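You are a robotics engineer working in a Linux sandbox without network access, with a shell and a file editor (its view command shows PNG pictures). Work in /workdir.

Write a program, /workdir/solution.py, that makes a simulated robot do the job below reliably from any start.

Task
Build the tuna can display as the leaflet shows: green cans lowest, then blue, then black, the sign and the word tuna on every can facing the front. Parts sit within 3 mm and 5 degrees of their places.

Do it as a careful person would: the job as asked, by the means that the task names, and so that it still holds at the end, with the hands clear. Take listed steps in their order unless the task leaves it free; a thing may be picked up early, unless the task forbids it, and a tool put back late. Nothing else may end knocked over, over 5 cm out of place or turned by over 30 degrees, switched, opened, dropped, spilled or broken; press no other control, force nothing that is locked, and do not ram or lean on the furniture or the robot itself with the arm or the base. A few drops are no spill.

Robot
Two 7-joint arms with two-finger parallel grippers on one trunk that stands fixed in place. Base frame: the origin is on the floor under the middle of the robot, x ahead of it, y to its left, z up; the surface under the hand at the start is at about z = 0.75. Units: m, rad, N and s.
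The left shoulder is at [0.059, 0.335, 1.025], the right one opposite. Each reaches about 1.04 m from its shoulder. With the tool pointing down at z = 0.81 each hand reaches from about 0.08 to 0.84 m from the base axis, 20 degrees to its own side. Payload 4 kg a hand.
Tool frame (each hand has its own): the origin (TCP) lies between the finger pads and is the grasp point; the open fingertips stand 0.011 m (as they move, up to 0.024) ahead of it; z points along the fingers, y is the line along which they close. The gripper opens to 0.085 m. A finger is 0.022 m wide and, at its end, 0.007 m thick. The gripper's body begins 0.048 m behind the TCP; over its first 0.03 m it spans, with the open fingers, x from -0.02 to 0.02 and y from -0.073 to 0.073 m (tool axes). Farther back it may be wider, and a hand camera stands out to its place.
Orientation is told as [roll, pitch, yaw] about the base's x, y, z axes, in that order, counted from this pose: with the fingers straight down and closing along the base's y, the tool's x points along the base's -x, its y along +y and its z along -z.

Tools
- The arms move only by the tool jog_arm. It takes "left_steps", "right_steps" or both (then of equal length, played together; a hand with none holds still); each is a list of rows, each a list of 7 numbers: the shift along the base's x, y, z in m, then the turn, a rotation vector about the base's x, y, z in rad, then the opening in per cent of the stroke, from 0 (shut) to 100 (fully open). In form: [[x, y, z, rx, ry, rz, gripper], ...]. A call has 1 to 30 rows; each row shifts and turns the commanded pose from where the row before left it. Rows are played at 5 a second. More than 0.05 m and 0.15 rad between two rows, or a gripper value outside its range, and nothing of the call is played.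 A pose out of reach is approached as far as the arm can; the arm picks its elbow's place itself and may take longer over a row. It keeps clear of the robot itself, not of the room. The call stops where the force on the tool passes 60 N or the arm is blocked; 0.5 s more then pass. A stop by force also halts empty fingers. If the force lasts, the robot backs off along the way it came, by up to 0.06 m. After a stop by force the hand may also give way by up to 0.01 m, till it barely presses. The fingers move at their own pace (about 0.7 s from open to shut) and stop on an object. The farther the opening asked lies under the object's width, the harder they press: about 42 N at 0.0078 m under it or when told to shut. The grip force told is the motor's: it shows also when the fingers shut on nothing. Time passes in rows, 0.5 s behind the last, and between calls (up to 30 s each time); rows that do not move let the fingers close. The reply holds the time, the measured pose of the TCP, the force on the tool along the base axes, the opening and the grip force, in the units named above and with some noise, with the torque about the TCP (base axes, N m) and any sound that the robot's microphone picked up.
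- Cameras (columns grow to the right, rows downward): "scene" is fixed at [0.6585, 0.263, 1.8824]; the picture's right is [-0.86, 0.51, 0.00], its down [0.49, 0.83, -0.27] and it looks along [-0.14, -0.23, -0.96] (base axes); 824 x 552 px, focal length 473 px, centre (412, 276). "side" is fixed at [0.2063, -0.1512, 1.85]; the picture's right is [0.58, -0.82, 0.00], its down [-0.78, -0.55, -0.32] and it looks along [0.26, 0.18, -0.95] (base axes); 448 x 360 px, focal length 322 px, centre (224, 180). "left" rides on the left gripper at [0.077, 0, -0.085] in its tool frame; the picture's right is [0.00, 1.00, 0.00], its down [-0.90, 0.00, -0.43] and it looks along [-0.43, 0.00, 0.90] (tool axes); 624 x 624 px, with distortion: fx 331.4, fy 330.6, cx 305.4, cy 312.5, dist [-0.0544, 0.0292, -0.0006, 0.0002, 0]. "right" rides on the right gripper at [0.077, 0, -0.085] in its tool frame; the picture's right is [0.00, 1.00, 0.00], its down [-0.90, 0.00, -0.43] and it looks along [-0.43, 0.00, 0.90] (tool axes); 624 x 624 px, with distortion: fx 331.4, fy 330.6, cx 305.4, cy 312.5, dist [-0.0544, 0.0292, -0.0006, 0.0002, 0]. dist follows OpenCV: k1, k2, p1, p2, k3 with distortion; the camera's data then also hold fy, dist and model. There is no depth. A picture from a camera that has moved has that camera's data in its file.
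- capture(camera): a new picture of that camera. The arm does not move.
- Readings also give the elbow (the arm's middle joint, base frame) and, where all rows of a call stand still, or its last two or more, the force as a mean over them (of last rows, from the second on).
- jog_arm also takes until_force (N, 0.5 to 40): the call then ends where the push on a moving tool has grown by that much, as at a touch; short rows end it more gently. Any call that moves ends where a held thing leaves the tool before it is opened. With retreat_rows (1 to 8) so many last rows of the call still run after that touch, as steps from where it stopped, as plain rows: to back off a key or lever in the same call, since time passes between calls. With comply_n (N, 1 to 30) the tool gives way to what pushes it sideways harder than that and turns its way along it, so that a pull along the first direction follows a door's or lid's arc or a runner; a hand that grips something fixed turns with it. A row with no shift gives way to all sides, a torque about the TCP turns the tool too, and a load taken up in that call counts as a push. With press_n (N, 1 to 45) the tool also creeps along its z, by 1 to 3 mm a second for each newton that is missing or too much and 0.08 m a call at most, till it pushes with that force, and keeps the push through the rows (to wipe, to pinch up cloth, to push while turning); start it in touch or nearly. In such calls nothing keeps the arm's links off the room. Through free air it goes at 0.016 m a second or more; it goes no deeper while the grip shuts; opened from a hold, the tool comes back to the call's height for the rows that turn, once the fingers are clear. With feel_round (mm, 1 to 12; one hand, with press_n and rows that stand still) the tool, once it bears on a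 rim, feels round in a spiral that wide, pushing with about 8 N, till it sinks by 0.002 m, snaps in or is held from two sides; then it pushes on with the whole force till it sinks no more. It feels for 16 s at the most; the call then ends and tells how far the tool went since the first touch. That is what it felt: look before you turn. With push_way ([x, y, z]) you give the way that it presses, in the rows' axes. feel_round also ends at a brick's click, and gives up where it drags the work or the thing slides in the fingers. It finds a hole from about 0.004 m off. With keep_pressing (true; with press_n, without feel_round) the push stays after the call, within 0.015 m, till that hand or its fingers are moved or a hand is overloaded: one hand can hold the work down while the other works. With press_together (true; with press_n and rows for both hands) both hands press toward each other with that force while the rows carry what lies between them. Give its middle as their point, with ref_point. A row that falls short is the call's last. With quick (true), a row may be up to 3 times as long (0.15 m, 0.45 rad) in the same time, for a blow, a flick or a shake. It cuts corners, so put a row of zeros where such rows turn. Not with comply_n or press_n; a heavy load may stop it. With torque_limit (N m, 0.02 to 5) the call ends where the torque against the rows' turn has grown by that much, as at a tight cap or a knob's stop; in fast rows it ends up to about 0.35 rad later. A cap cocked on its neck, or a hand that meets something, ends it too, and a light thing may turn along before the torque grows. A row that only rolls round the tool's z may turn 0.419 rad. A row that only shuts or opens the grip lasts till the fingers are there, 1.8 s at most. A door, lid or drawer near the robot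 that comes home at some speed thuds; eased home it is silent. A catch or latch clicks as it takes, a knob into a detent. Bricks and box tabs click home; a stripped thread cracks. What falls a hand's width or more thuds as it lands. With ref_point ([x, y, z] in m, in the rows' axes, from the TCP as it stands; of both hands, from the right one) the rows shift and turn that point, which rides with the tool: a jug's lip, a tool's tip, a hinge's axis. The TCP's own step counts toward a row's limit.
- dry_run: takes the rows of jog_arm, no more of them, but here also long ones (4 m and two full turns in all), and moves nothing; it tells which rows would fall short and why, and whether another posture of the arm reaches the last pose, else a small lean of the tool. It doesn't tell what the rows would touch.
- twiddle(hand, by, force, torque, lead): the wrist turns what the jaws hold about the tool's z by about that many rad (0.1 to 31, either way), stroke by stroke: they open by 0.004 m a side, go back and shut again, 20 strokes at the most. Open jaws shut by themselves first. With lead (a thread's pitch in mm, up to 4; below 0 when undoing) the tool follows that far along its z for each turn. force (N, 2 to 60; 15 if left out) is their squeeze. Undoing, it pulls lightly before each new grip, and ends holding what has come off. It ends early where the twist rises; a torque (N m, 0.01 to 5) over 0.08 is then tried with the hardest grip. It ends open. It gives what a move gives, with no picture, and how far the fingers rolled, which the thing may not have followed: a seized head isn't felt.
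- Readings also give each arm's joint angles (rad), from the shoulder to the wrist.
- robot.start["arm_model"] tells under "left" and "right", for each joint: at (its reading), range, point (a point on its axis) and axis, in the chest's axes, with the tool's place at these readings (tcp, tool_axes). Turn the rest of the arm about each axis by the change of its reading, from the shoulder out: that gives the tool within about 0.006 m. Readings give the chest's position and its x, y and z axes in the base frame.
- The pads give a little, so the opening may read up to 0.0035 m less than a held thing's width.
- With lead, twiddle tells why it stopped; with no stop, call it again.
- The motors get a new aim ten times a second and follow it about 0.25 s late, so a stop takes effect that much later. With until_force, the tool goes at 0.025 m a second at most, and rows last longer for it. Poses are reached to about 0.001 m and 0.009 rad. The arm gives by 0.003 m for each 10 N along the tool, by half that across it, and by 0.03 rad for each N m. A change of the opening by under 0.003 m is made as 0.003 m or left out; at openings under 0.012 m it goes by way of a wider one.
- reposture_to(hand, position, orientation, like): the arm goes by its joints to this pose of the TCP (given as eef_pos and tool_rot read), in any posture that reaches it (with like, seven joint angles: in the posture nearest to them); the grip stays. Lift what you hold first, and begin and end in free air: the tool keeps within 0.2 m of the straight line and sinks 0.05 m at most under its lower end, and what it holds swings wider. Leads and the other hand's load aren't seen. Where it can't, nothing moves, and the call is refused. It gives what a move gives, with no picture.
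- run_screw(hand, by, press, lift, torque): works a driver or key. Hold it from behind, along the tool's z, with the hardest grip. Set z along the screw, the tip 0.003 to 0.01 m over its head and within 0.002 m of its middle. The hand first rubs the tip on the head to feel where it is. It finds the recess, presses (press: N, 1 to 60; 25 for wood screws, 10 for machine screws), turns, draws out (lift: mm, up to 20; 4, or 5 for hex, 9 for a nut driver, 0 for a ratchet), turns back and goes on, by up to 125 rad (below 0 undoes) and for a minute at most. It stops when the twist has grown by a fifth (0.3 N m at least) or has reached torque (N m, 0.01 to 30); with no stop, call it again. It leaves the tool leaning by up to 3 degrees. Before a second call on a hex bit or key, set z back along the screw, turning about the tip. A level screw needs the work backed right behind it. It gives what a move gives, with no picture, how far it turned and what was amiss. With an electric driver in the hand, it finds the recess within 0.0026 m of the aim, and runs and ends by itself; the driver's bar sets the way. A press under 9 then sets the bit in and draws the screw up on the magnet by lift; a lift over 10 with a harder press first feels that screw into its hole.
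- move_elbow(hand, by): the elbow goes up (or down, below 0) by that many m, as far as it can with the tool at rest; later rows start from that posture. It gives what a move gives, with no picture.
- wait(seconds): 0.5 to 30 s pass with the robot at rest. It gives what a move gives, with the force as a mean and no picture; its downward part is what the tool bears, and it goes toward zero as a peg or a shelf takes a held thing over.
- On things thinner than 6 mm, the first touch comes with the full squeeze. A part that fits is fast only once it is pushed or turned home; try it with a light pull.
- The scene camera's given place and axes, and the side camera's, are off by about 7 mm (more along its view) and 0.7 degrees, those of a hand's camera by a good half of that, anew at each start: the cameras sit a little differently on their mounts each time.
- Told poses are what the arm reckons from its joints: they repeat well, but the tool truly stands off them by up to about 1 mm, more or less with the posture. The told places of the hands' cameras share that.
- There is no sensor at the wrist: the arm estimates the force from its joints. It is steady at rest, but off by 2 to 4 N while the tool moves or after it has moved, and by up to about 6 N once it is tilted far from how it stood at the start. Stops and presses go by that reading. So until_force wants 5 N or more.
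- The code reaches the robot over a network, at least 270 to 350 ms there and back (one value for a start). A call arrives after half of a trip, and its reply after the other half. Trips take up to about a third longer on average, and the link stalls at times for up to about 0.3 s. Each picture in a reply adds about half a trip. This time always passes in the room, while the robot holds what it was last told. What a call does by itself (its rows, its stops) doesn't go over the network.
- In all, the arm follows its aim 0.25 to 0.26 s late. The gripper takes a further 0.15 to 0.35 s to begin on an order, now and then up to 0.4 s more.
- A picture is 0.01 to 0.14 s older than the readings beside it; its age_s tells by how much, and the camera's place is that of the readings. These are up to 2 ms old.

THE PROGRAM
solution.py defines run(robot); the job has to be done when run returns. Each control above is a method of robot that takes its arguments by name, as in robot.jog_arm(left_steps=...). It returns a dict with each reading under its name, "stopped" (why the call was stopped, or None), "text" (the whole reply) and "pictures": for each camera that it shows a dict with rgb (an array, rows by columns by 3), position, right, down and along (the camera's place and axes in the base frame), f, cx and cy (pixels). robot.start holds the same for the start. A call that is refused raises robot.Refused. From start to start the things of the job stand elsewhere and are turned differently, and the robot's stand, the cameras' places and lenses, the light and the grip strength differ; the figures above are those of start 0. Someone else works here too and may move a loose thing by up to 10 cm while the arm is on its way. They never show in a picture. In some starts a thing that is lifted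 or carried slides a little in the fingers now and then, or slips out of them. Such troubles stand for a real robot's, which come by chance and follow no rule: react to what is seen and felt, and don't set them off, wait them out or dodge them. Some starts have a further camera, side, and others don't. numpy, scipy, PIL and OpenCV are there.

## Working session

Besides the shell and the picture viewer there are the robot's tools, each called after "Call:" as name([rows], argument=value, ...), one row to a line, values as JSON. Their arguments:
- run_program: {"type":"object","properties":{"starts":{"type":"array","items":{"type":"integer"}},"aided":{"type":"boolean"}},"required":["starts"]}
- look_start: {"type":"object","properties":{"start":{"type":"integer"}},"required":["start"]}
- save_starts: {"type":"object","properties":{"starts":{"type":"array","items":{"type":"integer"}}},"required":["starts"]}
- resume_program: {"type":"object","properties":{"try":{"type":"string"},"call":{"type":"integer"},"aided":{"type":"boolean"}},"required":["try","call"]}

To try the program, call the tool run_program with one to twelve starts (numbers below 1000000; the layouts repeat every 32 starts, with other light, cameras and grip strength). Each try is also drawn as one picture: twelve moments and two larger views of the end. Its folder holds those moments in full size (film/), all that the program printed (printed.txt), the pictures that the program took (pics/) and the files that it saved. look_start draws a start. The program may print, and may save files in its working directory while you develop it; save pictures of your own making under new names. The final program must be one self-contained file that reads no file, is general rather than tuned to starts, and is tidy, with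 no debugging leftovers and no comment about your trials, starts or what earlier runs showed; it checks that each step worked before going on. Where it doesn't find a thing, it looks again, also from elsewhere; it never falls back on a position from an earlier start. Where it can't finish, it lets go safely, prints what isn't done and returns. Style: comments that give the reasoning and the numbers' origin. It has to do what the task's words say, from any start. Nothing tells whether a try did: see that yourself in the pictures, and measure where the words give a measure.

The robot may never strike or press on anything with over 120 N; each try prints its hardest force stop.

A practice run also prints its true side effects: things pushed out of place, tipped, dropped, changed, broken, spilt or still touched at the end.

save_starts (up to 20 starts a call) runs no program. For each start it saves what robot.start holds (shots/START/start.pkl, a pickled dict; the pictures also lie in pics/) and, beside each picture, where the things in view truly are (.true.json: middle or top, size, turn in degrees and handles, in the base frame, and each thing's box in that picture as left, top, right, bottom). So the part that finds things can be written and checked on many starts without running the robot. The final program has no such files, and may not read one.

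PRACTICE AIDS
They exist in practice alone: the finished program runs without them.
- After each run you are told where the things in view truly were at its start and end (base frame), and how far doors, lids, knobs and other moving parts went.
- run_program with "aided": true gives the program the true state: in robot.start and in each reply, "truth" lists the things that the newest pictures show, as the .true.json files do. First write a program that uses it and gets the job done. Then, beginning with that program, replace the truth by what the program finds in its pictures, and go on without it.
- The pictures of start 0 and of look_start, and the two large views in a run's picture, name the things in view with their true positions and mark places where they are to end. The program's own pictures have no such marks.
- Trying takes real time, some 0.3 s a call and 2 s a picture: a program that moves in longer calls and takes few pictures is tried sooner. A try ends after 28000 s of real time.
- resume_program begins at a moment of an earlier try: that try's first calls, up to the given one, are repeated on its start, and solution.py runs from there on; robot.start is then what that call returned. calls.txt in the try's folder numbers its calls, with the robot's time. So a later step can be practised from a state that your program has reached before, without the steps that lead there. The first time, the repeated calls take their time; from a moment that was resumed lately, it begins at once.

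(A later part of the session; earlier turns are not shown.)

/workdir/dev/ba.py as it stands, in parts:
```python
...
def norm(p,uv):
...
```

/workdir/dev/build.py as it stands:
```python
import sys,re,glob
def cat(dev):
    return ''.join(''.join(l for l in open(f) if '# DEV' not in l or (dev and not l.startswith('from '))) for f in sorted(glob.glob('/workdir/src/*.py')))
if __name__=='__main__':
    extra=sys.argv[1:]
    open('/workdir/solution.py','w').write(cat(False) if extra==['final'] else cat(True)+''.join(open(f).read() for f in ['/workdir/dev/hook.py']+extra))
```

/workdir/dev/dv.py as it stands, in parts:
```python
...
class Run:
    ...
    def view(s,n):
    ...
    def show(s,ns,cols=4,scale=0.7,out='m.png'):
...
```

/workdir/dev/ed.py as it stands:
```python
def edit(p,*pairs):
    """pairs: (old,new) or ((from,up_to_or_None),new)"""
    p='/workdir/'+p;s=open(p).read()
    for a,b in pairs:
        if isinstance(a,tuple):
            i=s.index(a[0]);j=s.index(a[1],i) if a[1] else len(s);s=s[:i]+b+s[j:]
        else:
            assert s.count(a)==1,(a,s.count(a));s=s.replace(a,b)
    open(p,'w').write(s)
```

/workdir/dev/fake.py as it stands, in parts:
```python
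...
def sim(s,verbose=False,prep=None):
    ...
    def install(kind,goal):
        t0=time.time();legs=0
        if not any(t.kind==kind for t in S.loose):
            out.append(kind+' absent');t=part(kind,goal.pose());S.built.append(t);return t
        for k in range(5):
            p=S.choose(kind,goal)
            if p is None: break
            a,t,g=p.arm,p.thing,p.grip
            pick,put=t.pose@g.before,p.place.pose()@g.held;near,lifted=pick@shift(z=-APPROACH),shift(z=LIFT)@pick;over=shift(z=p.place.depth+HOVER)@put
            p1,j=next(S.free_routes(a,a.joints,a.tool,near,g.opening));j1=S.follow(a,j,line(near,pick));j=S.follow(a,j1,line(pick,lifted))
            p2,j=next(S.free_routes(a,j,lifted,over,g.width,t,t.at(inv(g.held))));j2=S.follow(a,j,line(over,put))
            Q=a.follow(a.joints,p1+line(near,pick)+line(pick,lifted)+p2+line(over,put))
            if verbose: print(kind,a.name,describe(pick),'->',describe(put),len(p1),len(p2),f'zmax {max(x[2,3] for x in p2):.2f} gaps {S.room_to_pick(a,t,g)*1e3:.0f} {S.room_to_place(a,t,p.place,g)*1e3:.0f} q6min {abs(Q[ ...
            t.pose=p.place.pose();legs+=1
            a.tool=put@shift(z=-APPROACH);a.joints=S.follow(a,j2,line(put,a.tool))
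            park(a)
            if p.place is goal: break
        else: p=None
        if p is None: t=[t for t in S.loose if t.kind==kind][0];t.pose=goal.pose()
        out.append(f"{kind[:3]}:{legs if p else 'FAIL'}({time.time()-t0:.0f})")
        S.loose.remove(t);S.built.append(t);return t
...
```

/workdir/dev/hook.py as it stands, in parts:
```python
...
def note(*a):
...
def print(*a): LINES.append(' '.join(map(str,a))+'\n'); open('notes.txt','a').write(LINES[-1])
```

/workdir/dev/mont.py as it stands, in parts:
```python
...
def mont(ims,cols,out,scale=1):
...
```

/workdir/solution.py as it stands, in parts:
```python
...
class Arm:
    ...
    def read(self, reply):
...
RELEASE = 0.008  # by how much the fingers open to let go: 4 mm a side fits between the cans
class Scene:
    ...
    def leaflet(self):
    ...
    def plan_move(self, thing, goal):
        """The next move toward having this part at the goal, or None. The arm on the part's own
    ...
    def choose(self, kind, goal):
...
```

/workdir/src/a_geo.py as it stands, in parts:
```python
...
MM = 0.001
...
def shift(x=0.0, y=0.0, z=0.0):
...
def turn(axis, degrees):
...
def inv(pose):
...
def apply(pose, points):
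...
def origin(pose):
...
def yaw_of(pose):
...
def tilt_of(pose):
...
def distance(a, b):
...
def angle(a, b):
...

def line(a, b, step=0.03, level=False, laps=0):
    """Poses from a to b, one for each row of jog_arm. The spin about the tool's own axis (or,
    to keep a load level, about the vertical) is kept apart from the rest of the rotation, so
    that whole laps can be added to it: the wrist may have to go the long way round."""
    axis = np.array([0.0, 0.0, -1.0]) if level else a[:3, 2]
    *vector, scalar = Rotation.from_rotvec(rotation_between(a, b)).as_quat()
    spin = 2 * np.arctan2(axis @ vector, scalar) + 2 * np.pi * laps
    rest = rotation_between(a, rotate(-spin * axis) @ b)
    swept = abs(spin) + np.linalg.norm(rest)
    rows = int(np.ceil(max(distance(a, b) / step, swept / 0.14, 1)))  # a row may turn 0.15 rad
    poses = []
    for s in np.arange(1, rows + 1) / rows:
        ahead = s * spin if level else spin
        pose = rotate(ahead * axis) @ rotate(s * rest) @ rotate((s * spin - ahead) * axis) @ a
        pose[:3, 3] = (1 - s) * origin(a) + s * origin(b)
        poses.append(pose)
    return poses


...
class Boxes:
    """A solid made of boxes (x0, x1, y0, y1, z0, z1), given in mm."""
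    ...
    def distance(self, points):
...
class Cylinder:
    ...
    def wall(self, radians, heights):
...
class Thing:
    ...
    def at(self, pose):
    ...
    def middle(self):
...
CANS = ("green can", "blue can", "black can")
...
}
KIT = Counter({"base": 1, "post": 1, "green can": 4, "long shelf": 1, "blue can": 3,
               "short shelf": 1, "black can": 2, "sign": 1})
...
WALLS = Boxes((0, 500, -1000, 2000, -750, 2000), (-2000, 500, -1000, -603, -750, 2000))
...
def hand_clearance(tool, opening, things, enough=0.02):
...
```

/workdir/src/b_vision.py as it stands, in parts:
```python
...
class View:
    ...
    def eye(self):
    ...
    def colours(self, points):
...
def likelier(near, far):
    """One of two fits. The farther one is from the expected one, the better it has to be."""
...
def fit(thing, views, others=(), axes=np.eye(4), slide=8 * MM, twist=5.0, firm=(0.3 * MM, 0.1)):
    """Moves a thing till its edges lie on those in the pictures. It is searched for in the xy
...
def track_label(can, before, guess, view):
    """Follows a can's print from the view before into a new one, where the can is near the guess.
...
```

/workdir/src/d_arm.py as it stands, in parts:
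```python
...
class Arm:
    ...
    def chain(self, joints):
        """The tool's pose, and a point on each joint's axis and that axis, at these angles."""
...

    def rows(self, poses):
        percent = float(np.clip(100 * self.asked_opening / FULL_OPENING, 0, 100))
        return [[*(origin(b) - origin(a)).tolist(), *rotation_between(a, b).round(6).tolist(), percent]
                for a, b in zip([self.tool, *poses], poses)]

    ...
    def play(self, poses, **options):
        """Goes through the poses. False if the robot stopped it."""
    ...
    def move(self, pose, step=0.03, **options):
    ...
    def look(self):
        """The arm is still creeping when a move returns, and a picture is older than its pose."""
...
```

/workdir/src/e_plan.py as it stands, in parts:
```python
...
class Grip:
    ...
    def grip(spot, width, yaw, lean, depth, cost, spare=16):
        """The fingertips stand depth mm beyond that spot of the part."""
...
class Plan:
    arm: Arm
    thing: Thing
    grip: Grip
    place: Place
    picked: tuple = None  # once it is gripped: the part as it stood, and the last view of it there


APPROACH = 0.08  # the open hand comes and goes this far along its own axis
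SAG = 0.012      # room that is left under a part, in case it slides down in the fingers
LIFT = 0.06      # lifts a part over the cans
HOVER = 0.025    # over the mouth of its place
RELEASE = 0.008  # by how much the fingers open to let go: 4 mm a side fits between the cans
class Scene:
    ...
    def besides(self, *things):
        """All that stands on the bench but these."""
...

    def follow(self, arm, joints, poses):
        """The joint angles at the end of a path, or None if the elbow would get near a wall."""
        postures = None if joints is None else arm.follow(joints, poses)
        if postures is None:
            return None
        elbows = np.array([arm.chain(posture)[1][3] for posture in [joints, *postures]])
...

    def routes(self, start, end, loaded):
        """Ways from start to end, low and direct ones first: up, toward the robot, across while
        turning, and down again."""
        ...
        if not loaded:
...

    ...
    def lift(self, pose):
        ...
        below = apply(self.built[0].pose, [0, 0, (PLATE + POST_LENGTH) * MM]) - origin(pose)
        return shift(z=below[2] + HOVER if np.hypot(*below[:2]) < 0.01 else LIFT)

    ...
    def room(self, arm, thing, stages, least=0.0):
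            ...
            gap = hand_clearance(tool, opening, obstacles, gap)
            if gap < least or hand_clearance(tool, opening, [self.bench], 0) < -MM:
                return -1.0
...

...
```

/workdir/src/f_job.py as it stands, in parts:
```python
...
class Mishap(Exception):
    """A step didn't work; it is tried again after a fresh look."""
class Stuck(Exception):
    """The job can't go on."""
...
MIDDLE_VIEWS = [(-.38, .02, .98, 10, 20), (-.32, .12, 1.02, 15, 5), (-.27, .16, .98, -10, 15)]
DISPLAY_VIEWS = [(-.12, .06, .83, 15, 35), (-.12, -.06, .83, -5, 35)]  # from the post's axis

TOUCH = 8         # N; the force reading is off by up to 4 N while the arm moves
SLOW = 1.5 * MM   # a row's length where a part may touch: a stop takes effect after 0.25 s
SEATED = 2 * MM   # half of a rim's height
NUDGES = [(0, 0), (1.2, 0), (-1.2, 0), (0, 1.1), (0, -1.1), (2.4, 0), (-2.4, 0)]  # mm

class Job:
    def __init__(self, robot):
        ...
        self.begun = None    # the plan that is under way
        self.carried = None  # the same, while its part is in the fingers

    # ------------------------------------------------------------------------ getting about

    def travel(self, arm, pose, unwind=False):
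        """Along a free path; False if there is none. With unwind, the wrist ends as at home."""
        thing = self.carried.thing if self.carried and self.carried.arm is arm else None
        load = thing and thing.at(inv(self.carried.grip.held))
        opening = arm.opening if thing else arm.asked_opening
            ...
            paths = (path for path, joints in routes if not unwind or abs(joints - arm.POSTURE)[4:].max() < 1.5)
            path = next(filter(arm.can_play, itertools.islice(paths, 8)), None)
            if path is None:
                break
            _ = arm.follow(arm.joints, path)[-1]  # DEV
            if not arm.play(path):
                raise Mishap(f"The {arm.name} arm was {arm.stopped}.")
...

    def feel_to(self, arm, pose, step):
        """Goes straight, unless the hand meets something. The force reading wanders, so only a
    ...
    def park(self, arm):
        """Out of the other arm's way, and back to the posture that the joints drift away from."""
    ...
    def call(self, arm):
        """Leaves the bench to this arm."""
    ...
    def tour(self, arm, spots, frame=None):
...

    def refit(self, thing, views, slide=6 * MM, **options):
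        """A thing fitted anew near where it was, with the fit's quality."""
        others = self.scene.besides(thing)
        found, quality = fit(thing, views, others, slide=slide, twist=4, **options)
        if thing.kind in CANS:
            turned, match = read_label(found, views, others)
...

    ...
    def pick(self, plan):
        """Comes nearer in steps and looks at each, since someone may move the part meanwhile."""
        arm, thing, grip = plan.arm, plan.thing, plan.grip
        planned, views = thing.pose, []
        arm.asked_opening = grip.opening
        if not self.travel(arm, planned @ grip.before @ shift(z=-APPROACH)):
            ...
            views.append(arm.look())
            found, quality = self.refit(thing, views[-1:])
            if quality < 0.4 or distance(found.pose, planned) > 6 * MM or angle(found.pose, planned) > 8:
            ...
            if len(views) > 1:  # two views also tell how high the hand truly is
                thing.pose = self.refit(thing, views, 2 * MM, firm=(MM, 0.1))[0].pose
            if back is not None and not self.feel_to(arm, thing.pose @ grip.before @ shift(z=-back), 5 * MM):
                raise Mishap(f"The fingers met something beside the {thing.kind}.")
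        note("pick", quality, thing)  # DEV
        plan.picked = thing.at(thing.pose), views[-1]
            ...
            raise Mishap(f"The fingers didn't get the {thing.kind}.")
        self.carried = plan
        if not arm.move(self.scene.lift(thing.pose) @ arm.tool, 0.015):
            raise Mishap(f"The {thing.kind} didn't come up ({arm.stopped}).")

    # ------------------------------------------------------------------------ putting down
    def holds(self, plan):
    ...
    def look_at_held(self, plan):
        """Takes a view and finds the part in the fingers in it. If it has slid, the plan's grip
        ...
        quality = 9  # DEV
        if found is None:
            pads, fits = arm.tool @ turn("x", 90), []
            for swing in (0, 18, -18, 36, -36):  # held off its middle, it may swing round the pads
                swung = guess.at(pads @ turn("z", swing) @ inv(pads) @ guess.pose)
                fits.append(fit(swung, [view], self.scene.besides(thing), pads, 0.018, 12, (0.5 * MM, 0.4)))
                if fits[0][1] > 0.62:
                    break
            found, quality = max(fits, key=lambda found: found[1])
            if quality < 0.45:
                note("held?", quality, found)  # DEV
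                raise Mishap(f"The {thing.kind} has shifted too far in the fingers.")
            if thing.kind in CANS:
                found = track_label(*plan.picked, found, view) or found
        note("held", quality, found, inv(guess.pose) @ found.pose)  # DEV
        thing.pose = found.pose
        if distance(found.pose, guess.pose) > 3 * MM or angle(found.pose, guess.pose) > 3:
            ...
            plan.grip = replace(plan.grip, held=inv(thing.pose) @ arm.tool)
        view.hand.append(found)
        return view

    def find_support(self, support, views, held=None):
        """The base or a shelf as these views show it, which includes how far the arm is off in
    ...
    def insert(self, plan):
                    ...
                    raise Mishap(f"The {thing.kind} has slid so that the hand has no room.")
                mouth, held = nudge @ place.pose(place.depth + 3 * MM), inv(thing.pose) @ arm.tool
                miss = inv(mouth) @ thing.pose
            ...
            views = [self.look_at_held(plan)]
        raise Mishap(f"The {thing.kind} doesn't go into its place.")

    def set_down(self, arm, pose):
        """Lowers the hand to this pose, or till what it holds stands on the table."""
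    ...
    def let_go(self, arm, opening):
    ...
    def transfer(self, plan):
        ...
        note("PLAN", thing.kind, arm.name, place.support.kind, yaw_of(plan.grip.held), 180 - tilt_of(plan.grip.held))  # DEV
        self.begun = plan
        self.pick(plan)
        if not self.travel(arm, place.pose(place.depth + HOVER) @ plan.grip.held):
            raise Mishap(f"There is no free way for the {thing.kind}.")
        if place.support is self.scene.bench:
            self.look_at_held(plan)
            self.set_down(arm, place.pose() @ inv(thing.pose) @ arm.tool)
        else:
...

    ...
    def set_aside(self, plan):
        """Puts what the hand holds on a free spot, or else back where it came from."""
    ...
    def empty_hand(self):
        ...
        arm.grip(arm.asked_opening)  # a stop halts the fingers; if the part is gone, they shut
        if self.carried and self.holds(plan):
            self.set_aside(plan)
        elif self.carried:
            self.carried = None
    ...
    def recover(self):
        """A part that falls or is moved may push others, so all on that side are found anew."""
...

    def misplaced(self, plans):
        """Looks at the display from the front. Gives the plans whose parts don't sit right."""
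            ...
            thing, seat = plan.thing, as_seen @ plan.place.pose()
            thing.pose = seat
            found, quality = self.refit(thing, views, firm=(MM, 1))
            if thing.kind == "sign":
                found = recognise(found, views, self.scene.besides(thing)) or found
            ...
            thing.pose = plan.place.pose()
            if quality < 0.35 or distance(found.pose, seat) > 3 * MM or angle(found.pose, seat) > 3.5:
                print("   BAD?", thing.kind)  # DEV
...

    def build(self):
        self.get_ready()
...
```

```bash
cd /workdir/dev && export OMP_NUM_THREADS=1 OPENBLAS_NUM_THREADS=1 && python3 - <<'E'
from ed import edit
edit('src/e_plan.py',
('''    picked: tuple = None  # once it is gripped: the part as it stood, and the last view of it there
''','''    picked: tuple = None     # once it is gripped: the part as it stood, and the last view of it there
    held: np.ndarray = None  # the tool's pose in the part's frame, as last seen

    @property
    def part_pose(self):
        return self.arm.tool @ inv(self.held)
'''),
(("    def follow(self, arm, joints, poses):","    def routes("),'''    def elbow_room(self, arm, postures):
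        """The gap between the walls and the elbow, which is 0.13 m thick."""
        elbows = np.array([arm.chain(posture)[1][3] for posture in postures])
        return WALLS.distance(apply(inv(self.bench.pose), elbows)).min() - 0.065

    def follow(self, arm, joints, poses):
        """The joint angles at the end of a path, or None if the elbow would get near a wall."""
        postures = None if joints is None else arm.follow(joints, poses)
        if postures is None or self.elbow_room(arm, postures) < min(0.03, self.elbow_room(arm, [joints]) - 0.003):
            return None
        return postures[-1]

    def strain(self, arm, path):
        """Above 1 where the elbow or a joint's speed leave little room for the model's errors."""
        postures = np.r_[[arm.joints], arm.follow(arm.joints, path)]
        return max(0.06 / max(self.elbow_room(arm, postures), MM), abs(np.diff(postures, axis=0)).max() / 0.3)

'''),
("hand_clearance(tool, opening, [self.bench], 0) < -MM","hand_clearance(tool, opening, [self.bench], 0) < -3 * MM"))
edit('src/d_arm.py',('''    def rows(self, poses):''','''    def paced(self, poses):
        """The same path, with more rows where a joint would have to go faster than 1.25 rad/s."""
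        steps = abs(np.diff(self.follow(self.joints, poses), axis=0, prepend=[self.joints])).max(axis=1)
        return [pose for a, b, step in zip([self.tool, *poses], poses, steps)
                for pose in line(a, b, 0.05, rows=int(step / 0.25) + 1)]

    def rows(self, poses):'''))
edit('src/a_geo.py',('def line(a, b, step=0.03, level=False, laps=0):','def line(a, b, step=0.03, level=False, laps=0, rows=1):'),
('swept / 0.14, 1)))','swept / 0.14, rows) - 0.02))'))
edit('src/f_job.py',
(("            path = next(filter(arm.can_play","            if path is None:"),'''            path = next(filter(arm.can_play, self.easiest_first(arm, itertools.islice(paths, 8))), None)
'''),
('''    def travel(self''','''    def easiest_first(self, arm, paths):
        strained = []
        for path in paths:
            strain = self.scene.strain(arm, path)
            if strain <= 1:
                yield path
            else:
                strained.append((strain + 0.05 * len(strained), path))
        yield from (path for _, path in sorted(strained, key=lambda pair: pair[0]))

    def travel(self'''),
("if not arm.play(path):","if not arm.play(arm.paced(path)):"),
("load = thing and thing.at(inv(self.carried.grip.held))","load = thing and thing.at(inv(self.carried.held))"),
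('''            if back is not None and not self.feel_to(arm, thing.pose @ grip.before @ shift(z=-back), 5 * MM):
                raise Mishap(f"The fingers met something beside the {thing.kind}.")
''','''            aim = thing.pose @ grip.before @ shift(z=-(back or 0))
            if back is not None and not self.feel_to(arm, aim, 5 * MM):
                if distance(arm.tool, aim) > 4 * MM:
                    raise Mishap(f"The fingers met something beside the {thing.kind}.")
                arm.move(shift(z=MM) @ arm.tool)  # so near the end, that was the table
'''),
('''        self.carried = plan
        if not arm.move(self.scene.lift(thing.pose) @ arm.tool, 0.015):
            raise Mishap(f"The {thing.kind} didn't come up ({arm.stopped}).")
''','''        if thing.kind not in CANS:  # the fingers have pushed it to their middle
            found, _ = self.refit(thing, [arm.look()], 3 * MM, arm.tool @ inv(grip.held), (0.5 * MM, 0.4))
            note("centred", _, found, grip.held @ inv(arm.tool) @ found.pose)  # DEV
            plan.grip = replace(grip, held=inv(found.pose) @ arm.tool)
        self.carried, plan.held = plan, plan.grip.held
        if not self.lift(plan):
            raise Mishap(f"The {thing.kind} didn't come up ({arm.stopped}).")

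    def lift(self, plan):
        """Straight up and free. From the post that goes slowly, or the hand would stray and jam it."""
        rise = self.scene.lift(plan.part_pose)
        return plan.arm.move(rise @ plan.arm.tool, 0.015 if rise[2, 3] == LIFT else 3 * MM)
'''),
('''    def refit(self, thing, views, slide=6 * MM, **options):
        """A thing fitted anew near where it was, with the fit's quality."""
        others = self.scene.besides(thing)
        found, quality = fit(thing, views, others, slide=slide, twist=4, **options)
''','''    def refit(self, thing, views, slide, pose, firm=(0.3 * MM, 0.1)):
        """A thing fitted anew near this pose, with the fit's quality."""
        others = self.scene.besides(thing)
        found, quality = fit(thing.at(pose), views, others, slide=slide, twist=4, firm=firm)
'''),
("self.refit(thing, views[-1:])","self.refit(thing, views[-1:], 6 * MM, thing.pose)"),
("self.refit(thing, views, 2 * MM, firm=(MM, 0.1))","self.refit(thing, views, 2 * MM, thing.pose, (MM, 0.1))"),
(("        if found is None:\n            pads","        view.hand.append(found)"),'''        if found is None:
            others, pads = self.scene.besides(thing), arm.tool @ turn("x", 90)
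            found, quality = likelier(fit(guess, [view], others, guess.pose, 1.5 * MM, 1, (MM, 0.7)),
                                      fit(guess, [view], others, pads, 0.015, 8, (0.5 * MM, 0.4)))
            if quality < 0.5 or angle(found.pose, guess.pose) > 10:
                note("held?", quality, found)  # DEV
                raise Mishap(f"The {thing.kind} has shifted too far in the fingers.")
            if thing.kind in CANS:
                found = track_label(*plan.picked, found, view) or found
        note("held", quality, found, inv(guess.pose) @ found.pose)  # DEV
        plan.held = inv(found.pose) @ arm.tool
        if distance(found.pose, guess.pose) > 4 * MM or angle(found.pose, guess.pose) > 4:
            print("   SLID", thing.kind, np.round(origin(inv(guess.pose) @ found.pose) * 1000, 1), round(angle(found.pose, guess.pose), 1))  # DEV
            plan.grip = replace(plan.grip, held=plan.held)
'''),
(("                mouth, held = nudge @","        raise Mishap(f\"The {thing.kind} doesn't go into"),'''                mouth = nudge @ place.pose(place.depth + 3 * MM)
                miss = inv(mouth) @ plan.part_pose
                note("miss", miss)  # DEV
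                if np.linalg.norm(origin(miss) * [1, 1, 0.1]) < 0.6 * MM and angle(miss, np.eye(4)) < 1:
                    break
                # The joints stick in small steps to the side, so the hand always comes from above.
                above = shift(z=9 * MM) @ mouth @ plan.held
                arm.play(line(arm.tool, above, 5 * MM) + line(above, mouth @ plan.held, 3 * MM))
                views = [views[0], self.look_at_held(plan)]
            # What goes over the post ends above the socket, so that the post stands upright.
            seat = shift(z=nudge[2, 3]) @ place.pose() if on_post else nudge @ place.pose()
            stages = [(shift(z=-9 * MM) @ mouth, SLOW), (shift(z=4 * MM) @ seat, 4 * MM), (shift(z=-MM) @ seat, SLOW)]
            for pose, step in stages if place.depth > 0.01 else stages[-1:]:
                aim = pose @ plan.held
                if not arm.move(aim, step, until_force=TOUCH) or distance(arm.tool, aim) > 3 * MM:
                    break
            note("down", bool(arm.stopped), arm.force, (origin(arm.tool) - origin(aim)) * 1000)  # DEV
            self.look_at_held(plan)
            note("seat", inv(seat) @ plan.part_pose)  # DEV
            if plan.part_pose[2, 3] - seat[2, 3] < min(place.depth / 2, 4 * MM):
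                return
            print("   RETRY", thing.kind)  # DEV
            arm.move(shift(z=mouth[2, 3] + 0.02 - plan.part_pose[2, 3]) @ arm.tool, 3 * MM)
            views = [self.look_at_held(plan)]
'''),
("SEATED = 2 * MM   # half of a rim's height\n",""),
("self.set_down(arm, place.pose() @ inv(thing.pose) @ arm.tool)","self.set_down(arm, place.pose() @ plan.held)"),
('''        if self.carried and self.holds(plan):
            self.set_aside(plan)''','''        if self.carried and self.holds(plan):
            self.lift(plan)
            self.set_aside(plan)'''),
('''            thing.pose = seat
            found, quality = self.refit(thing, views, firm=(MM, 1))
''','''            found, quality = self.refit(thing, views, 6 * MM, seat, (MM, 1))
'''),
('''            if quality < 0.35 or distance(found.pose, seat) > 3 * MM or angle(found.pose, seat) > 3.5:''',
'''            # A part that is all the way down is held to 1 mm by its pocket or the post, which is
            # closer than these views can tell its distance.
            off = abs(origin(found.pose) - origin(seat)) > np.array([8, 4, 3]) * MM
            if quality < 0.35 or off.any() or angle(found.pose, seat) > 3.5:'''))
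edit('src/e_plan.py',('''        return shift(z=below[2] + HOVER if np.hypot(*below[:2]) < 0.01 else LIFT)''','''        return shift(z=max(below[2] + HOVER, 0) if np.hypot(*below[:2]) < 0.02 else LIFT)'''))
E
grep -h " review " ../runs/013*/notes.txt | python3 -c "
import sys,re,numpy as np
from collections import defaultdict
D=defaultdict(list)
for l in sys.stdin:
    m=re.search(r'review (\S+) (.*?) err.*\[(.*?)\]\[(.*?)\]',l)
    if m: D[m[2]].append([float(m[1]),*map(float,m[3].split()),*map(float,m[4].split())])
for k,v in D.items(): v=np.array(v);print(k,len(v),v.min(0),v.max(0))
"; sed -i 's/j=next(S.free_routes/j=next(S.free_routes/' fake.py; time python3 fake.py 4 9 1 12
```

```text
post 7 [ 0.86 -0.9   0.   -0.4  -0.1   0.   -1.9 ] [0.97 1.5  0.7  0.3  0.1  0.3  1.3 ]
green can 32 [ 0.67 -2.5  -1.9  -1.7  -0.6  -0.5  -1.  ] [0.82 3.4  1.5  0.9  0.5  0.8  2.  ]
long shelf 6 [ 0.77 -0.8  -0.8  -0.4  -0.1  -0.2  -0.5 ] [0.87 0.3  1.1  0.2  0.1  0.2  0.2 ]
blue can 18 [ 0.74 -1.1  -1.3  -0.4  -0.4   0.1  -1.  ] [0.83 1.7  1.5  0.8  0.4  0.7  2.  ]
short shelf 6 [ 0.77 -2.   -1.4  -0.3  -0.1  -0.1  -0.6 ] [ 0.84  0.4   0.2  -0.1  -0.    0.2   0.4 ]
black can 14 [ 0.78 -2.3  -1.8   0.1  -0.5   0.4  -2.  ] [0.87 0.5  1.   1.   0.2  0.8  1.  ]
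sign 8 [ 0.81  0.1  -0.4  -1.3  -0.7  -1.5  -2.6 ] [ 0.9  5.3  0.9 -0.1  0.1 -0.   0.5]
4 pos:1(3) gre:1(3) gre:1(1) gre:1(2) gre:1(3) lon:2(4) blu:1(3) blu:1(2) blu:1(4) sho:1(1) bla:1(3) bla:1(2) sig:1(1)
9 pos:1(3) gre:1(2) gre:1(1) gre:1(2) gre:1(2) lon:2(2) blu:1(2) blu:1(2) blu:1(4) sho:1(1) bla:1(2) bla:1(1) sig:1(1)
1 pos:1(3) gre:1(4) gre:1(1) gre:1(4) gre:1(2) lon:1(3) blu:1(3) blu:1(2) blu:1(2) sho:1(1) bla:1(3) bla:1(1) sig:1(1)Traceback (most recent call last):
  File "/workdir/dev/fake.py", line 55, in <module>
    for s in sys.argv[1:]: sim(int(s),len(sys.argv)<=3)
                           ~~~^^^^^^^^^^^^^^^^^^^^^^^^^
  File "/workdir/dev/fake.py", line 21, in sim
    S=layout(s)
  File "/workdir/dev/fake.py", line 13, in layout
    S=Scene(arms,B);S.built=[base];S.loose=[t for t in T if t is not base]
  File "/workdir/src/e_plan.py", line 100, in __init__
    self.leaflet = Thing("leaflet", LEAFLET, bench.pose @ SHEET)
                                             ^^^^^^^^^^
AttributeError: 'NoneType' object has no attribute 'pose'

real	1m29.204s
user	1m28.191s
sys	0m0.964s
```

```bash
cd /workdir/dev && sed -i "s/    else: B=find_bench.*/    else: B=Thing('bench',BENCH,shift(*{3:(.9155,-.09),7:(.9155,-.04),11:(.8655,.01),12:(.9655,.01)}[s],.75))/" fake.py; for r in 012_start1 012_start2 012_start3 012_start6 012_start8 013_start12 013_start13 013_start14 013_start15; do python3 tdisp.py $r | tail -n1 | cut -d'|' -f2-; done; cd ..; grep -v EXTRA runs/013_start10/notes.txt | awk '/PLAN long/{c=1} /PLAN blue/{c=0} /PLAN short/{c=1} /PLAN black/{c=0} c' | cut -c1-150; grep -h "t[0-9]* post 0" runs/013_start1[2-5]/notes.txt runs/012*/notes.txt | cut -c1-120
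```

```text
 post [0 0 0] t1 | long  [0 1 0] t0 | short [-1  1  0] t0 | sign [-1  0  0] t1
 post [0 0 0] t0 | long  [0 0 0] t0 | short [ 0 -1  0] t0 | sign [1 0 0] t0
 post [-1  1  0] t1 | long  [0 0 0] t0 | short [-1  1  0] t0 | sign [-2  1  0] t1
 post [ 0 -1  0] t0 | long  [ 0 -2  0] t0 | short [0 0 0] t0 | sign [ 0 -1  0] t0
 post [0 0 0] t0 | long  [0 0 0] t0 | short [0 0 0] t0 | sign [1 1 0] t0
 post [1 0 0] t0 | long  [0 1 0] t0 | short [1 0 0] t0 | sign [0 1 0] t0
 post [0 1 0] t1 | long  [0 0 0] t0 | short [0 1 0] t0 | sign [-1  2  0] t1
 post [0 0 0] t0 | long  [-1  0  0] t0 | short [0 0 0] t0 | sign [0 0 0] t0
 post [1 0 0] t0 | long  [1 0 0] t0 | short [1 0 0] t0 | sign [ 1 -1  0] t0
345/343 t704 PLAN long shelf left bench -0.00 0.00
355/355 t723 pick 0.93 long shelf err[0.1 -1.1 1.5] -0.9d
356/355 t726 gripped 45.90 [1.7 -2.0 0.6]
361/361 t736 held 0.71 long shelf err[2.5 -0.3 -0.0] -0.2d tilt1 [1.1 0.3 -0.1][-0.3 -0.5 -0.4]
368/361 t754 PLAN long shelf left post -0.00 35.00
379/379 t777 pick 0.81 long shelf err[1.3 2.2 2.3] -0.5d
380/379 t780 gripped 45.90 [0.4 -1.0 0.9]
385/385 t788 held 0.75 long shelf err[2.8 1.1 -0.1] -0.8d [2.7 -0.3 0.5][-0.3 -0.5 -0.2]
389/389 t793 held 0.72 long shelf err[2.9 0.6 0.7] -0.4d [2.2 -0.2 0.4][-0.0 -0.5 0.1]
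391/389 t797 post 0.84 post err[2.3 0.9 -0.5] -0.7d [1.7 2.4 -0.5][0.0 -0.1 0.0]
391/389 t797 miss [-90.0 -2.6 -16.8][-0.1 -0.6 0.2]
394/394 t804 held 0.70 long shelf err[2.8 0.7 0.0] -0.7d [2.8 -0.4 0.4][-0.2 -0.6 -0.2]
394/394 t804 miss [91.0 -1.5 37.1][-0.2 -0.1 -0.1]
397/397 t811 held 0.74 long shelf err[2.8 1.0 0.4] -0.8d tilt1 [2.7 -0.4 0.3][-0.2 -0.6 -0.3]
397/397 t811 miss [0.9 -0.9 0.3][-0.1 0.1 -0.1]
400/400 t815 held 0.73 long shelf err[2.7 1.0 -0.2] -0.8d tilt1 [3.1 -0.6 0.4][-0.2 -0.6 -0.3]
   SLID long shelf [ 3.1 -0.6  0.4] 0.7
400/400 t815 miss [-0.2 0.2 -0.2][-0.0 0.1 -0.1]
403/400 t827 down False [4.5 0.0 1.6] [0.8 -0.3 1.8]
405/405 t828 held 0.71 long shelf err[2.9 1.2 -0.4] -0.7d [-0.2 0.1 0.1][0.0 -0.3 0.0]
405/405 t828 seat [0.7 -0.3 1.1][-0.1 -0.6 -0.0]
407/405 t833 no route left True [360.0 330.0 1080.0][31.3 -177.3 -0.0]
   REFUSED reposture 0 [-1.466  0.084 -1.532  1.747 -3.054 -1.389 -0.089]
421/421 t872 support 0.90 base err[-2.7 -0.4 1.2] -0.6d [-3.0 0.1 1.2][0.0 0.0 0.1]
421/421 t872 review 0.77 long shelf err[-1.2 0.1 1.5] -0.1d [-0.5 -0.7 -0.3][0.1 0.0 -0.5]
511/509 t1031 PLAN short shelf right post -0.00 28.00
521/521 t1047 pick 0.82 short shelf err[1.3 0.3 0.8] -0.4d
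522/521 t1050 gripped 45.90 [-0.9 -0.7 0.9]
527/527 t1059 held 0.72 short shelf err[1.1 0.4 -0.1] -0.0d [0.3 -0.1 0.1][-0.1 -0.0 0.1]
531/531 t1064 held 0.78 short shelf err[0.4 0.2 0.8] -0.1d [0.5 -0.1 0.2][-0.1 -0.1 0.0]
535/535 t1068 held 0.77 short shelf err[1.0 0.6 0.4] -0.0d [0.3 0.2 0.1][-0.1 -0.1 0.1]
537/535 t1072 post 0.97 post err[-1.4 0.0 0.4] -0.0d tilt2 [-2.0 -0.6 0.4][0.0 -0.1 0.0]
537/535 t1072 miss [-86.7 -27.4 -20.3][0.1 0.1 0.0]
540/540 t1079 held 0.71 short shelf err[0.4 1.0 0.7] -0.1d [0.5 0.3 -0.2][-0.0 -0.1 0.1]
540/540 t1079 miss [88.8 28.2 40.8][-0.1 -0.3 -0.1]
543/543 t1086 held 0.76 short shelf err[0.7 1.0 0.1] -0.1d [0.5 0.3 0.2][-0.0 -0.1 0.1]
543/543 t1086 miss [0.6 -0.5 0.3][-0.1 -0.3 -0.1]
546/546 t1090 held 0.73 short shelf err[1.1 0.9 0.1] -0.0d [0.4 0.3 0.1][-0.1 -0.1 0.1]
546/546 t1090 miss [-0.1 -0.6 0.2][0.1 0.2 -0.0]
549/546 t1099 down False [-0.8 0.4 1.2] [0.2 0.2 1.3]
551/551 t1101 held 0.85 short shelf err[1.5 0.7 0.8] -0.2d [0.6 -0.1 0.1][-0.1 -0.4 0.0]
551/551 t1101 seat [0.3 -0.4 0.2][-0.0 -0.4 -0.1]
557/551 t1112 joints differ [0.70 0.33 0.01 2.10 0.99 0.58 1.37] [0.33 0.36 -0.46 2.10 1.17 0.73 1.22]
563/563 t1117 support 0.92 base err[-0.2 0.3 0.2] 0.0d [2.4 -0.0 0.3][-0.0 -0.0 0.1]
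563/563 t1117 review 0.83 short shelf err[1.6 1.0 0.5] -0.2d [-2.0 -0.2 -0.2][0.0 0.0 -0.2]
378/376 t732 post 0.94 post err[1.6 -0.6 1.1] -0.6d [2.3 0.7 1.3][-0.0 -0.1 0.0]
547/545 t1057 post 0.91 post err[-5.3 -0.2 1.1] 0.4d tilt2 [-7.6 0.5 1.3][0.0 -0.0 -0.0]
738/736 t1426 post 0.94 post err[1.2 -0.1 -0.4] 0.4d [-0.1 -0.3 -0.2][0.1 -0.4 -0.0]
323/321 t605 post 0.85 post err[-1.5 -0.6 0.4] -0.6d [0.1 0.1 1.1][-0.1 0.0 0.0]
530/528 t982 post 0.95 post err[-0.3 -0.6 -0.3] 0.5d [-0.8 -0.1 0.4][-0.1 -0.0 0.0]
652/650 t1210 post 0.94 post err[-0.0 0.6 -1.0] 0.5d [-0.7 0.1 -0.3][-0.0 -0.2 -0.0]
680/678 t1250 post 0.98 post err[-0.4 -0.5 -0.8] 0.5d [-1.0 -0.0 -0.1][0.1 -0.1 -0.0]
708/706 t1290 post 0.97 post err[-0.3 -0.7 -0.4] 0.5d [-1.0 -0.2 0.4][0.2 -0.2 -0.0]
322/320 t607 post 0.90 post err[-0.1 1.3 -1.1] -0.1d [0.8 0.7 -0.3][-0.1 0.0 -0.0]
517/515 t951 post 0.92 post err[-2.1 0.8 -0.4] -0.1d tilt2 [-4.2 -0.1 0.3][0.0 -0.2 -0.0]
633/631 t1161 post 0.92 post err[-0.5 0.2 -0.4] -0.1d tilt1 [-0.6 -0.6 0.4][-0.2 -0.7 -0.0]
320/318 t621 post 0.96 post err[0.3 -0.4 -0.3] 0.6d [0.6 0.3 -0.0][-0.2 -0.1 0.0]
497/495 t942 post 0.86 post err[-0.9 0.1 0.6] 0.7d [0.4 0.2 0.9][0.0 -0.0 0.0]
657/655 t1242 post 0.96 post err[0.9 -0.8 0.3] 0.5d [0.3 0.2 0.5][-0.1 -0.3 -0.0]
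295/294 t595 post 0.96 post err[0.2 -1.1 0.0] -0.4d [2.3 -0.7 0.9][0.0 0.2 -0.0]
567/566 t1068 post 0.97 post err[-1.4 0.2 -0.6] -0.3d tilt3 [-2.3 0.3 0.3][-0.1 -0.1 0.0]
705/704 t1320 post 0.95 post err[-0.6 -0.8 -1.4] -0.3d tilt2 [-0.7 -0.8 -0.6][-0.6 -1.6 0.0]
235/234 t494 post 0.90 post err[0.6 -0.5 0.1] -0.1d [2.5 0.1 0.9][0.0 -0.3 0.0]
392/391 t771 post 0.95 post err[-0.7 -0.8 -1.2] 1.1d [-0.8 0.3 -0.5][-0.1 -0.0 0.0]
513/512 t985 post 0.98 post err[-0.8 -0.3 -0.9] 0.2d [-0.9 0.7 -0.2][0.2 -0.2 -0.0]
305/304 t615 post 0.90 post err[1.2 -0.4 0.5] 0.2d [1.6 1.1 0.9][0.1 -0.1 0.0]
422/421 t849 post 0.95 post err[-1.4 -0.4 0.3] 0.3d [0.6 0.2 0.8][0.0 0.0 -0.0]
521/520 t1045 post 0.94 post err[0.2 -1.9 -0.5] 0.3d tilt2 [-0.1 -1.3 -0.0][-0.5 -1.8 0.0]
318/317 t677 post 0.86 post err[-0.0 -0.8 -0.8] 0.7d [0.4 -0.1 -0.2][-0.1 -0.0 0.0]
494/493 t1000 post 0.49 post err[-2.6 1.6 -0.3] -0.3d tilt3 [-4.3 -0.4 0.4][0.7 -0.5 -0.0]
513/512 t1027 post 0.95 post err[-1.1 0.9 -0.2] -0.2d tilt1 [-1.7 0.5 0.4][0.6 -0.8 0.0]
613/612 t1222 post 0.96 post err[-0.5 -0.3 -0.2] -0.2d [-0.2 -0.8 0.5][-0.3 -0.2 0.0]
234/233 t494 post 0.90 post err[-0.9 0.4 -0.4] -0.1d [-0.9 -0.2 0.3][0.1 -0.1 -0.0]
356/355 t713 post 0.95 post err[1.5 0.5 -0.4] 0.7d [1.4 -0.4 0.3][0.1 0.1 0.0]
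453/452 t895 post 0.97 post err[-0.5 -0.2 -0.3] -0.2d [-0.5 -0.9 0.4][0.2 0.0 0.0]
```

```bash
cd /workdir/dev && for r in 012_start1 012_start3 012_start6 013_start12 013_start14; do echo $r; python3 tdisp.py $r | sed 's/base [^|]*|//' | grep long | cut -c1-120; done
```

```text
012_start1
303 seat  post [-1  0  0] t2 | long  [0 1 1] t0
308   post [-1  0  0] t2 | long  [0 1 0] t0
387 miss  post [-2  0  0] t3 | long  [0 1 0] t0
408 seat  post [-2  0  0] t2 | long  [0 1 0] t0
411 miss  post [-2  0  0] t3 | long  [0 1 0] t0
417 seat  post [-2  0  0] t3 | long  [0 1 1] t0
420 miss  post [-2  0  0] t3 | long  [0 1 0] t0
426 seat  post [-2  0  0] t2 | long  [0 1 0] t0
500 seat  post [-1  0  0] t2 | long  [0 1 0] t0
503 miss  post [-2  0  0] t3 | long  [0 1 0] t0
575 seat  post [-1  0  0] t2 | long  [0 1 0] t0 | short [-1  0  0] t0
637 miss  post [-1  0  0] t2 | long  [0 1 0] t0 | short [-2  0  0] t0
643 seat  post [-1  0  0] t2 | long  [0 1 0] t0 | short [-1  0  0] t0
646 miss  post [-1  0  0] t2 | long  [0 1 0] t0 | short [-2  0  0] t0
661 seat  post [-1  0  0] t2 | long  [0 1 0] t0 | short [-2  1  1] t0
664 miss  post [-1  0  0] t2 | long  [0 1 0] t0 | short [-2  1  0] t0
722 seat  post [0 0 0] t1 | long  [0 1 0] t0 | short [-1  1  0] t0 | sign [-1  0  1] t0
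728   post [0 0 0] t1 | long  [0 1 0] t0 | short [-1  1  0] t0 | sign [-1  0  0] t1
012_start3
313 seat  post [2 1 0] t0 | long  [1 0 0] t0
318   post [1 1 0] t0 | long  [0 0 0] t0
436 seat  post [-1  1  0] t2 | long  [0 0 0] t0 | short [-2  0  0] t0
441   post [-1  1  0] t2 | long  [0 0 0] t0 | short [-2  1  0] t0
532 seat  post [-1  1  0] t1 | long  [0 0 0] t0 | short [-2  1  0] t0 | sign [-2  1  1] t0
537   post [-1  1  0] t1 | long  [0 0 0] t0 | short [-1  1  0] t0 | sign [-2  1  0] t1
012_start6
335 seat  post [-3 -4  1] t4 | long  [-1 -2  1] t1
340   post [-3 -4  1] t4 | long  [-1 -2  0] t0
393 seat  post [-3 -3  1] t3 | long  [-1 -2  0] t0
418 seat  post [-3 -3  0] t3 | long  [-1 -2  0] t0
500 miss  post [-2 -2  0] t3 | long  [-1 -2  0] t0
503 seat  post [-1 -1  0] t2 | long  [ 0 -2  0] t0
506 held  post [-1 -1  0] t1 | long  [ 0 -2  0] t0
524 seat  post [ 0 -1  0] t0 | long  [ 0 -2  0] t0 | short [0 0 1] t0
529   post [ 0 -1  0] t0 | long  [ 0 -2  0] t0 | short [0 0 0] t0
624 seat  post [ 0 -1  0] t0 | long  [ 0 -2  0] t0 | short [0 0 0] t0 | sign [ 0 -1  1] t0
629   post [ 0 -1  0] t0 | long  [ 0 -2  0] t0 | short [0 0 0] t0 | sign [ 0 -1  0] t0
013_start12
395 seat  post [-2  1  0] t3 | long  [-1  1  1] t1
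404   post [-1  1  0] t2 | long  [-1  2  0] t0
467 seat  post [-2  1  0] t2 | long  [-1  1  0] t0
502 seat  post [-1  1  0] t2 | long  [-1  2  0] t0
561 seat  post [0 0 0] t0 | long  [0 1 0] t0 | short [1 0 0] t0
571   post [1 0 0] t0 | long  [0 1 0] t0 | short [1 0 0] t0
601 seat  post [0 0 0] t0 | long  [0 1 0] t0 | short [1 0 0] t0
752 seat  post [1 0 0] t0 | long  [0 1 0] t0 | short [1 0 0] t0 | sign [0 0 0] t0
763   post [1 0 0] t0 | long  [0 1 0] t0 | short [1 0 0] t0 | sign [0 1 0] t0
013_start14
339 seat  post [-1  0  0] t1 | long  [-1 -1  0] t0
349   post [-2  0  0] t3 | long  [-1  0  0] t0
485   post [-2  0  0] t2 | long  [-1  0  0] t0
528 seat  post [0 0 0] t1 | long  [-1  0  0] t0 | short [0 0 0] t0
536   post [-1  0  0] t1 | long  [-1  0  0] t0 | short [0 0 0] t0
592 seat  post [0 0 0] t1 | long  [-1  0  0] t0 | short [0 0 0] t0
647 seat  post [0 0 0] t0 | long  [-1  0  0] t0 | short [0 0 0] t0 | sign [0 0 0] t0
```

```bash
cd /workdir/dev && cat > t8.py <<'E'
from dv import *
ims=[]
for name in ('013_start39','013_start10','013_start15'):
    R=Run(name);e=[e for e in R.states if e[2]=='review' and e[7][0][0]=='sign'][0]
    v=R.view(e[1]);t=[u for u in v.T if u.kind=='sign'][0]
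    y,z=np.meshgrid(np.arange(72,-72,-.1),np.arange(57,-7,-.1))
    im=v.colours(apply(t.pose,np.stack([0*y-12,y,z],-1)*MM));g=im.mean(2)
    row=g[150:500].mean(0);col=g[:,200:1240].mean(1)
    print(y[0,row[50:130].argmin()+50],y[0,row[-130:-50].argmin()+len(row)-130],z[col[85:130].argmin()+85,0],z[col[-130:-80].argmin()+len(col)-130,0],'top edge',z[np.diff(col[:90]).argmax(),0])
    ims.append(np.ascontiguousarray(im.astype(np.uint8)))
mont(ims,2,'m.png',0.5)
E
python3 t8.py
```

```text
59.80000000000069 -63.79999999999228 46.19999999999985 1.899999999999217 top edge 49.19999999999989
62.80000000000052 -61.29999999999242 47.19999999999986 2.9999999999992326 top edge 50.399999999999906
62.600000000000534 -61.49999999999241 47.19999999999986 2.9999999999992326 top edge 50.399999999999906
```

View /workdir/dev/m.png

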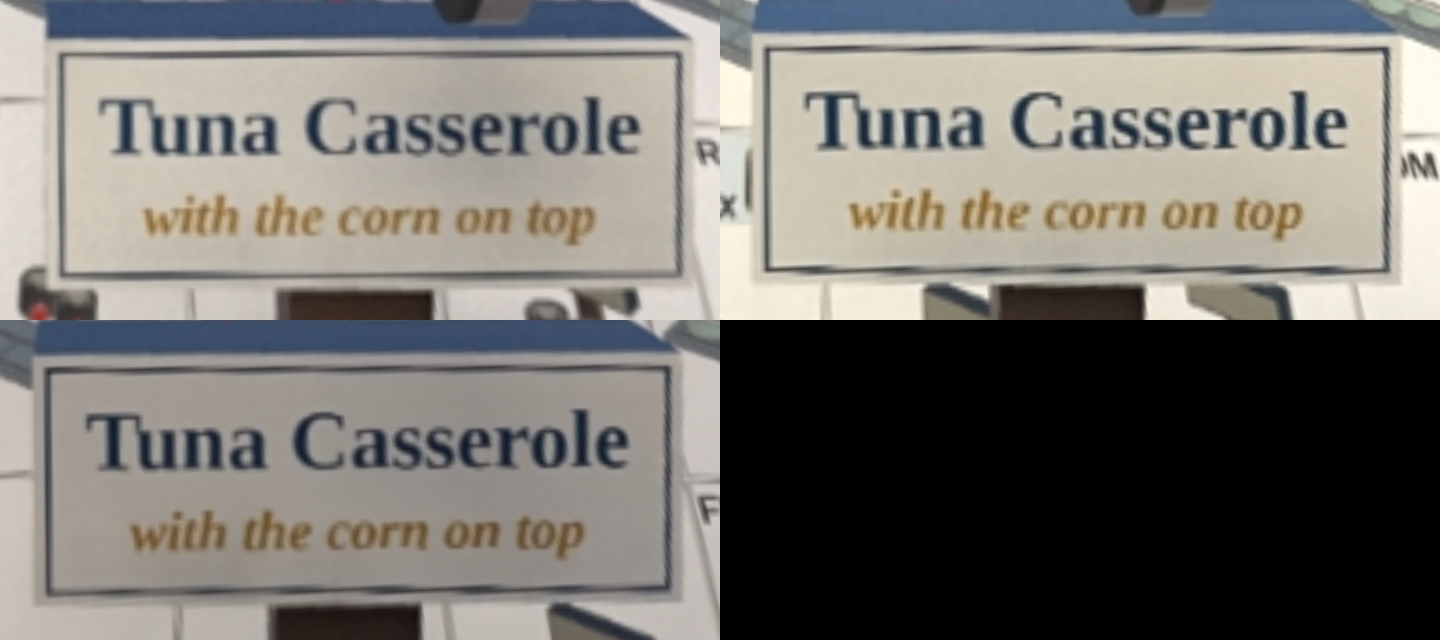

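```bash
cd /workdir/dev && python3 - <<'E'
from ed import edit
edit('src/a_geo.py',('''KIT = Counter''','''# In front of the leaflet, the sign's printed frame shows better than its cream outline.
FRAMED_SIGN = Boxes((-12, 12, -65, 65, 0, 50),
                    *((-12.3, -12, y - 0.7, y + 0.7, 2.2, 47.8) for y in (-62, 62)),
                    *((-12.3, -12, -62.7, 62.7, z - 0.7, z + 0.7) for z in (2.9, 47.1)))
KIT = Counter'''))
edit('src/f_job.py',
("DISPLAY_VIEWS = [(-.12, .06, .83, 15, 35), (-.12, -.06, .83, -5, 35)]  # from the post's axis",
 "# These count from the post's axis, and stand higher by as much as the part that they are to show.\nDISPLAY_VIEWS = [(-.06, .10, .85, -65, 32), (-.115, .035, .85, -22, 32), (-.115, -.04, .85, 22, 32)]"),
('''        self.carried, plan.held = plan, plan.grip.held
        if not self.lift(plan):
            raise Mishap(f"The {thing.kind} didn't come up ({arm.stopped}).")
''','''        self.carried, plan.held = plan, plan.grip.held
'''),
('''        planned, views = thing.pose, []
''','''        self.begun, planned, views = plan, thing.pose, []
'''),
('''        self.begun = plan
        self.pick(plan)
''','''        self.pick(plan)
        if not self.lift(plan):
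            raise Mishap(f"The {thing.kind} didn't come up ({arm.stopped}).")
'''),
(("    def misplaced(self","    def build(self"),'''    def review(self, plans):
        """Looks at the display from three sides. Gives each plan's part as it sits on the base,
        or None where it isn't to be seen."""
        base, arm = self.scene.built[0], plans[-1].arm
        views = self.tour(arm, DISPLAY_VIEWS, shift(*base.pose[:2, 3], plans[0].thing.middle[2]))
        as_seen = self.find_support(base, views).pose @ inv(base.pose)
        results = []
        for plan in plans:
            thing, seat = plan.thing, as_seen @ plan.place.pose()
            if thing.kind == "sign":
                framed = Thing("sign", FRAMED_SIGN, seat)
                found, quality = fit(framed, views, self.scene.besides(thing), firm=(MM, 1))
            else:
                found, quality = self.refit(thing, views, 6 * MM, seat, (MM, 1))
            note("review", quality, found, inv(seat) @ found.pose, len(views))  # DEV
            results.append(found.at(inv(as_seen) @ found.pose) if quality > 0.35 else None)
        return results

    def right_post(self, sign, place):
        """The post has play in its socket, and the laden shelves keep it as it leans. So the sign
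        is moved to its place without lifting it, which takes the post along."""
        way = shift(*(origin(place.pose()) - origin(sign.pose))[:2])
        plan = self.scene.plan_move(sign, place)
        print("   RIGHTING", np.round(origin(way) * 1000, 1))  # DEV
        if plan:
            self.call(plan.arm)
            self.pick(plan)
            plan.arm.move(way @ plan.picked[0].pose @ plan.held, SLOW, until_force=TOUCH)
            self.let_go(plan.arm, plan.grip.width + RELEASE)
            self.begun = None

    def approve(self, plans):
        """Whether these parts sit right. Those that don't count as loose again."""
        for plan, found in zip(list(plans), self.review(plans)):
            seat, thing = plan.place.pose(), plan.thing
            # All the way down, a can is held to 1 mm by its pocket; the post's lean is put right last.
            if not found or abs(found.pose - seat)[2, 3] > 3 * MM or distance(found.pose, seat) > 8 * MM or (
                    abs(yaw_of(inv(seat) @ found.pose)) > 3.5 or tilt_of(found.pose) > 4.5):
                print("   BAD?", thing.kind)  # DEV
                thing.pose = found.pose if found else seat
                plans.remove(plan)
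                self.scene.built.remove(thing)
                self.scene.loose.append(thing)
                return False
            if thing.kind == "sign" and distance(found.pose, seat) > self.sign_limit:
                self.sign_limit = min(self.sign_limit + 0.4 * MM, 3 * MM)
                thing.pose = found.pose
                self.right_post(thing, plan.place)
                return False
        return True

    def step(self, kind, *goals):
        """One step of the leaflet. What doesn't sit right is taken out and put in again."""
        scene, done = self.scene, []
        for _ in range(10 + 5 * len(goals)):
            try:
                if self.begun:
                    self.recover()
                for arm in self.arms:
                    self.park(arm)
                if len(done) == len(goals):
                    if self.approve(done):
                        return done[0].thing
                    continue
                goal = next(goal for goal in goals if all(plan.place is not goal for plan in done))
                plan = scene.choose(kind, goal)
                if plan is None:
                    raise Stuck(f"There is no {kind} that a hand can bring.")
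                self.transfer(plan)
                if plan.place is goal:
                    done.append(plan)
                    scene.loose.remove(plan.thing)
                    scene.built.append(plan.thing)
            except Mishap as mishap:
                print(mishap)
        raise Stuck(f"The {kind} won't go to its place.")

'''),
('''        self.carried = None  # the same, while its part is in the fingers
''','''        self.carried = None  # the same, while its part is in the fingers
        self.sign_limit = 1.7 * MM  # of the 3 mm that are allowed, the rest is for the error of measuring
        self.sign_limit = 0.8 * MM  # DEV
'''))
E
cd .. && python3 dev/build.py && python3 -c "import ast;ast.parse(open('solution.py').read())" && python3 -m pyflakes solution.py 2>&1 | head
```

```text
python3.13: No module named pyflakes
```

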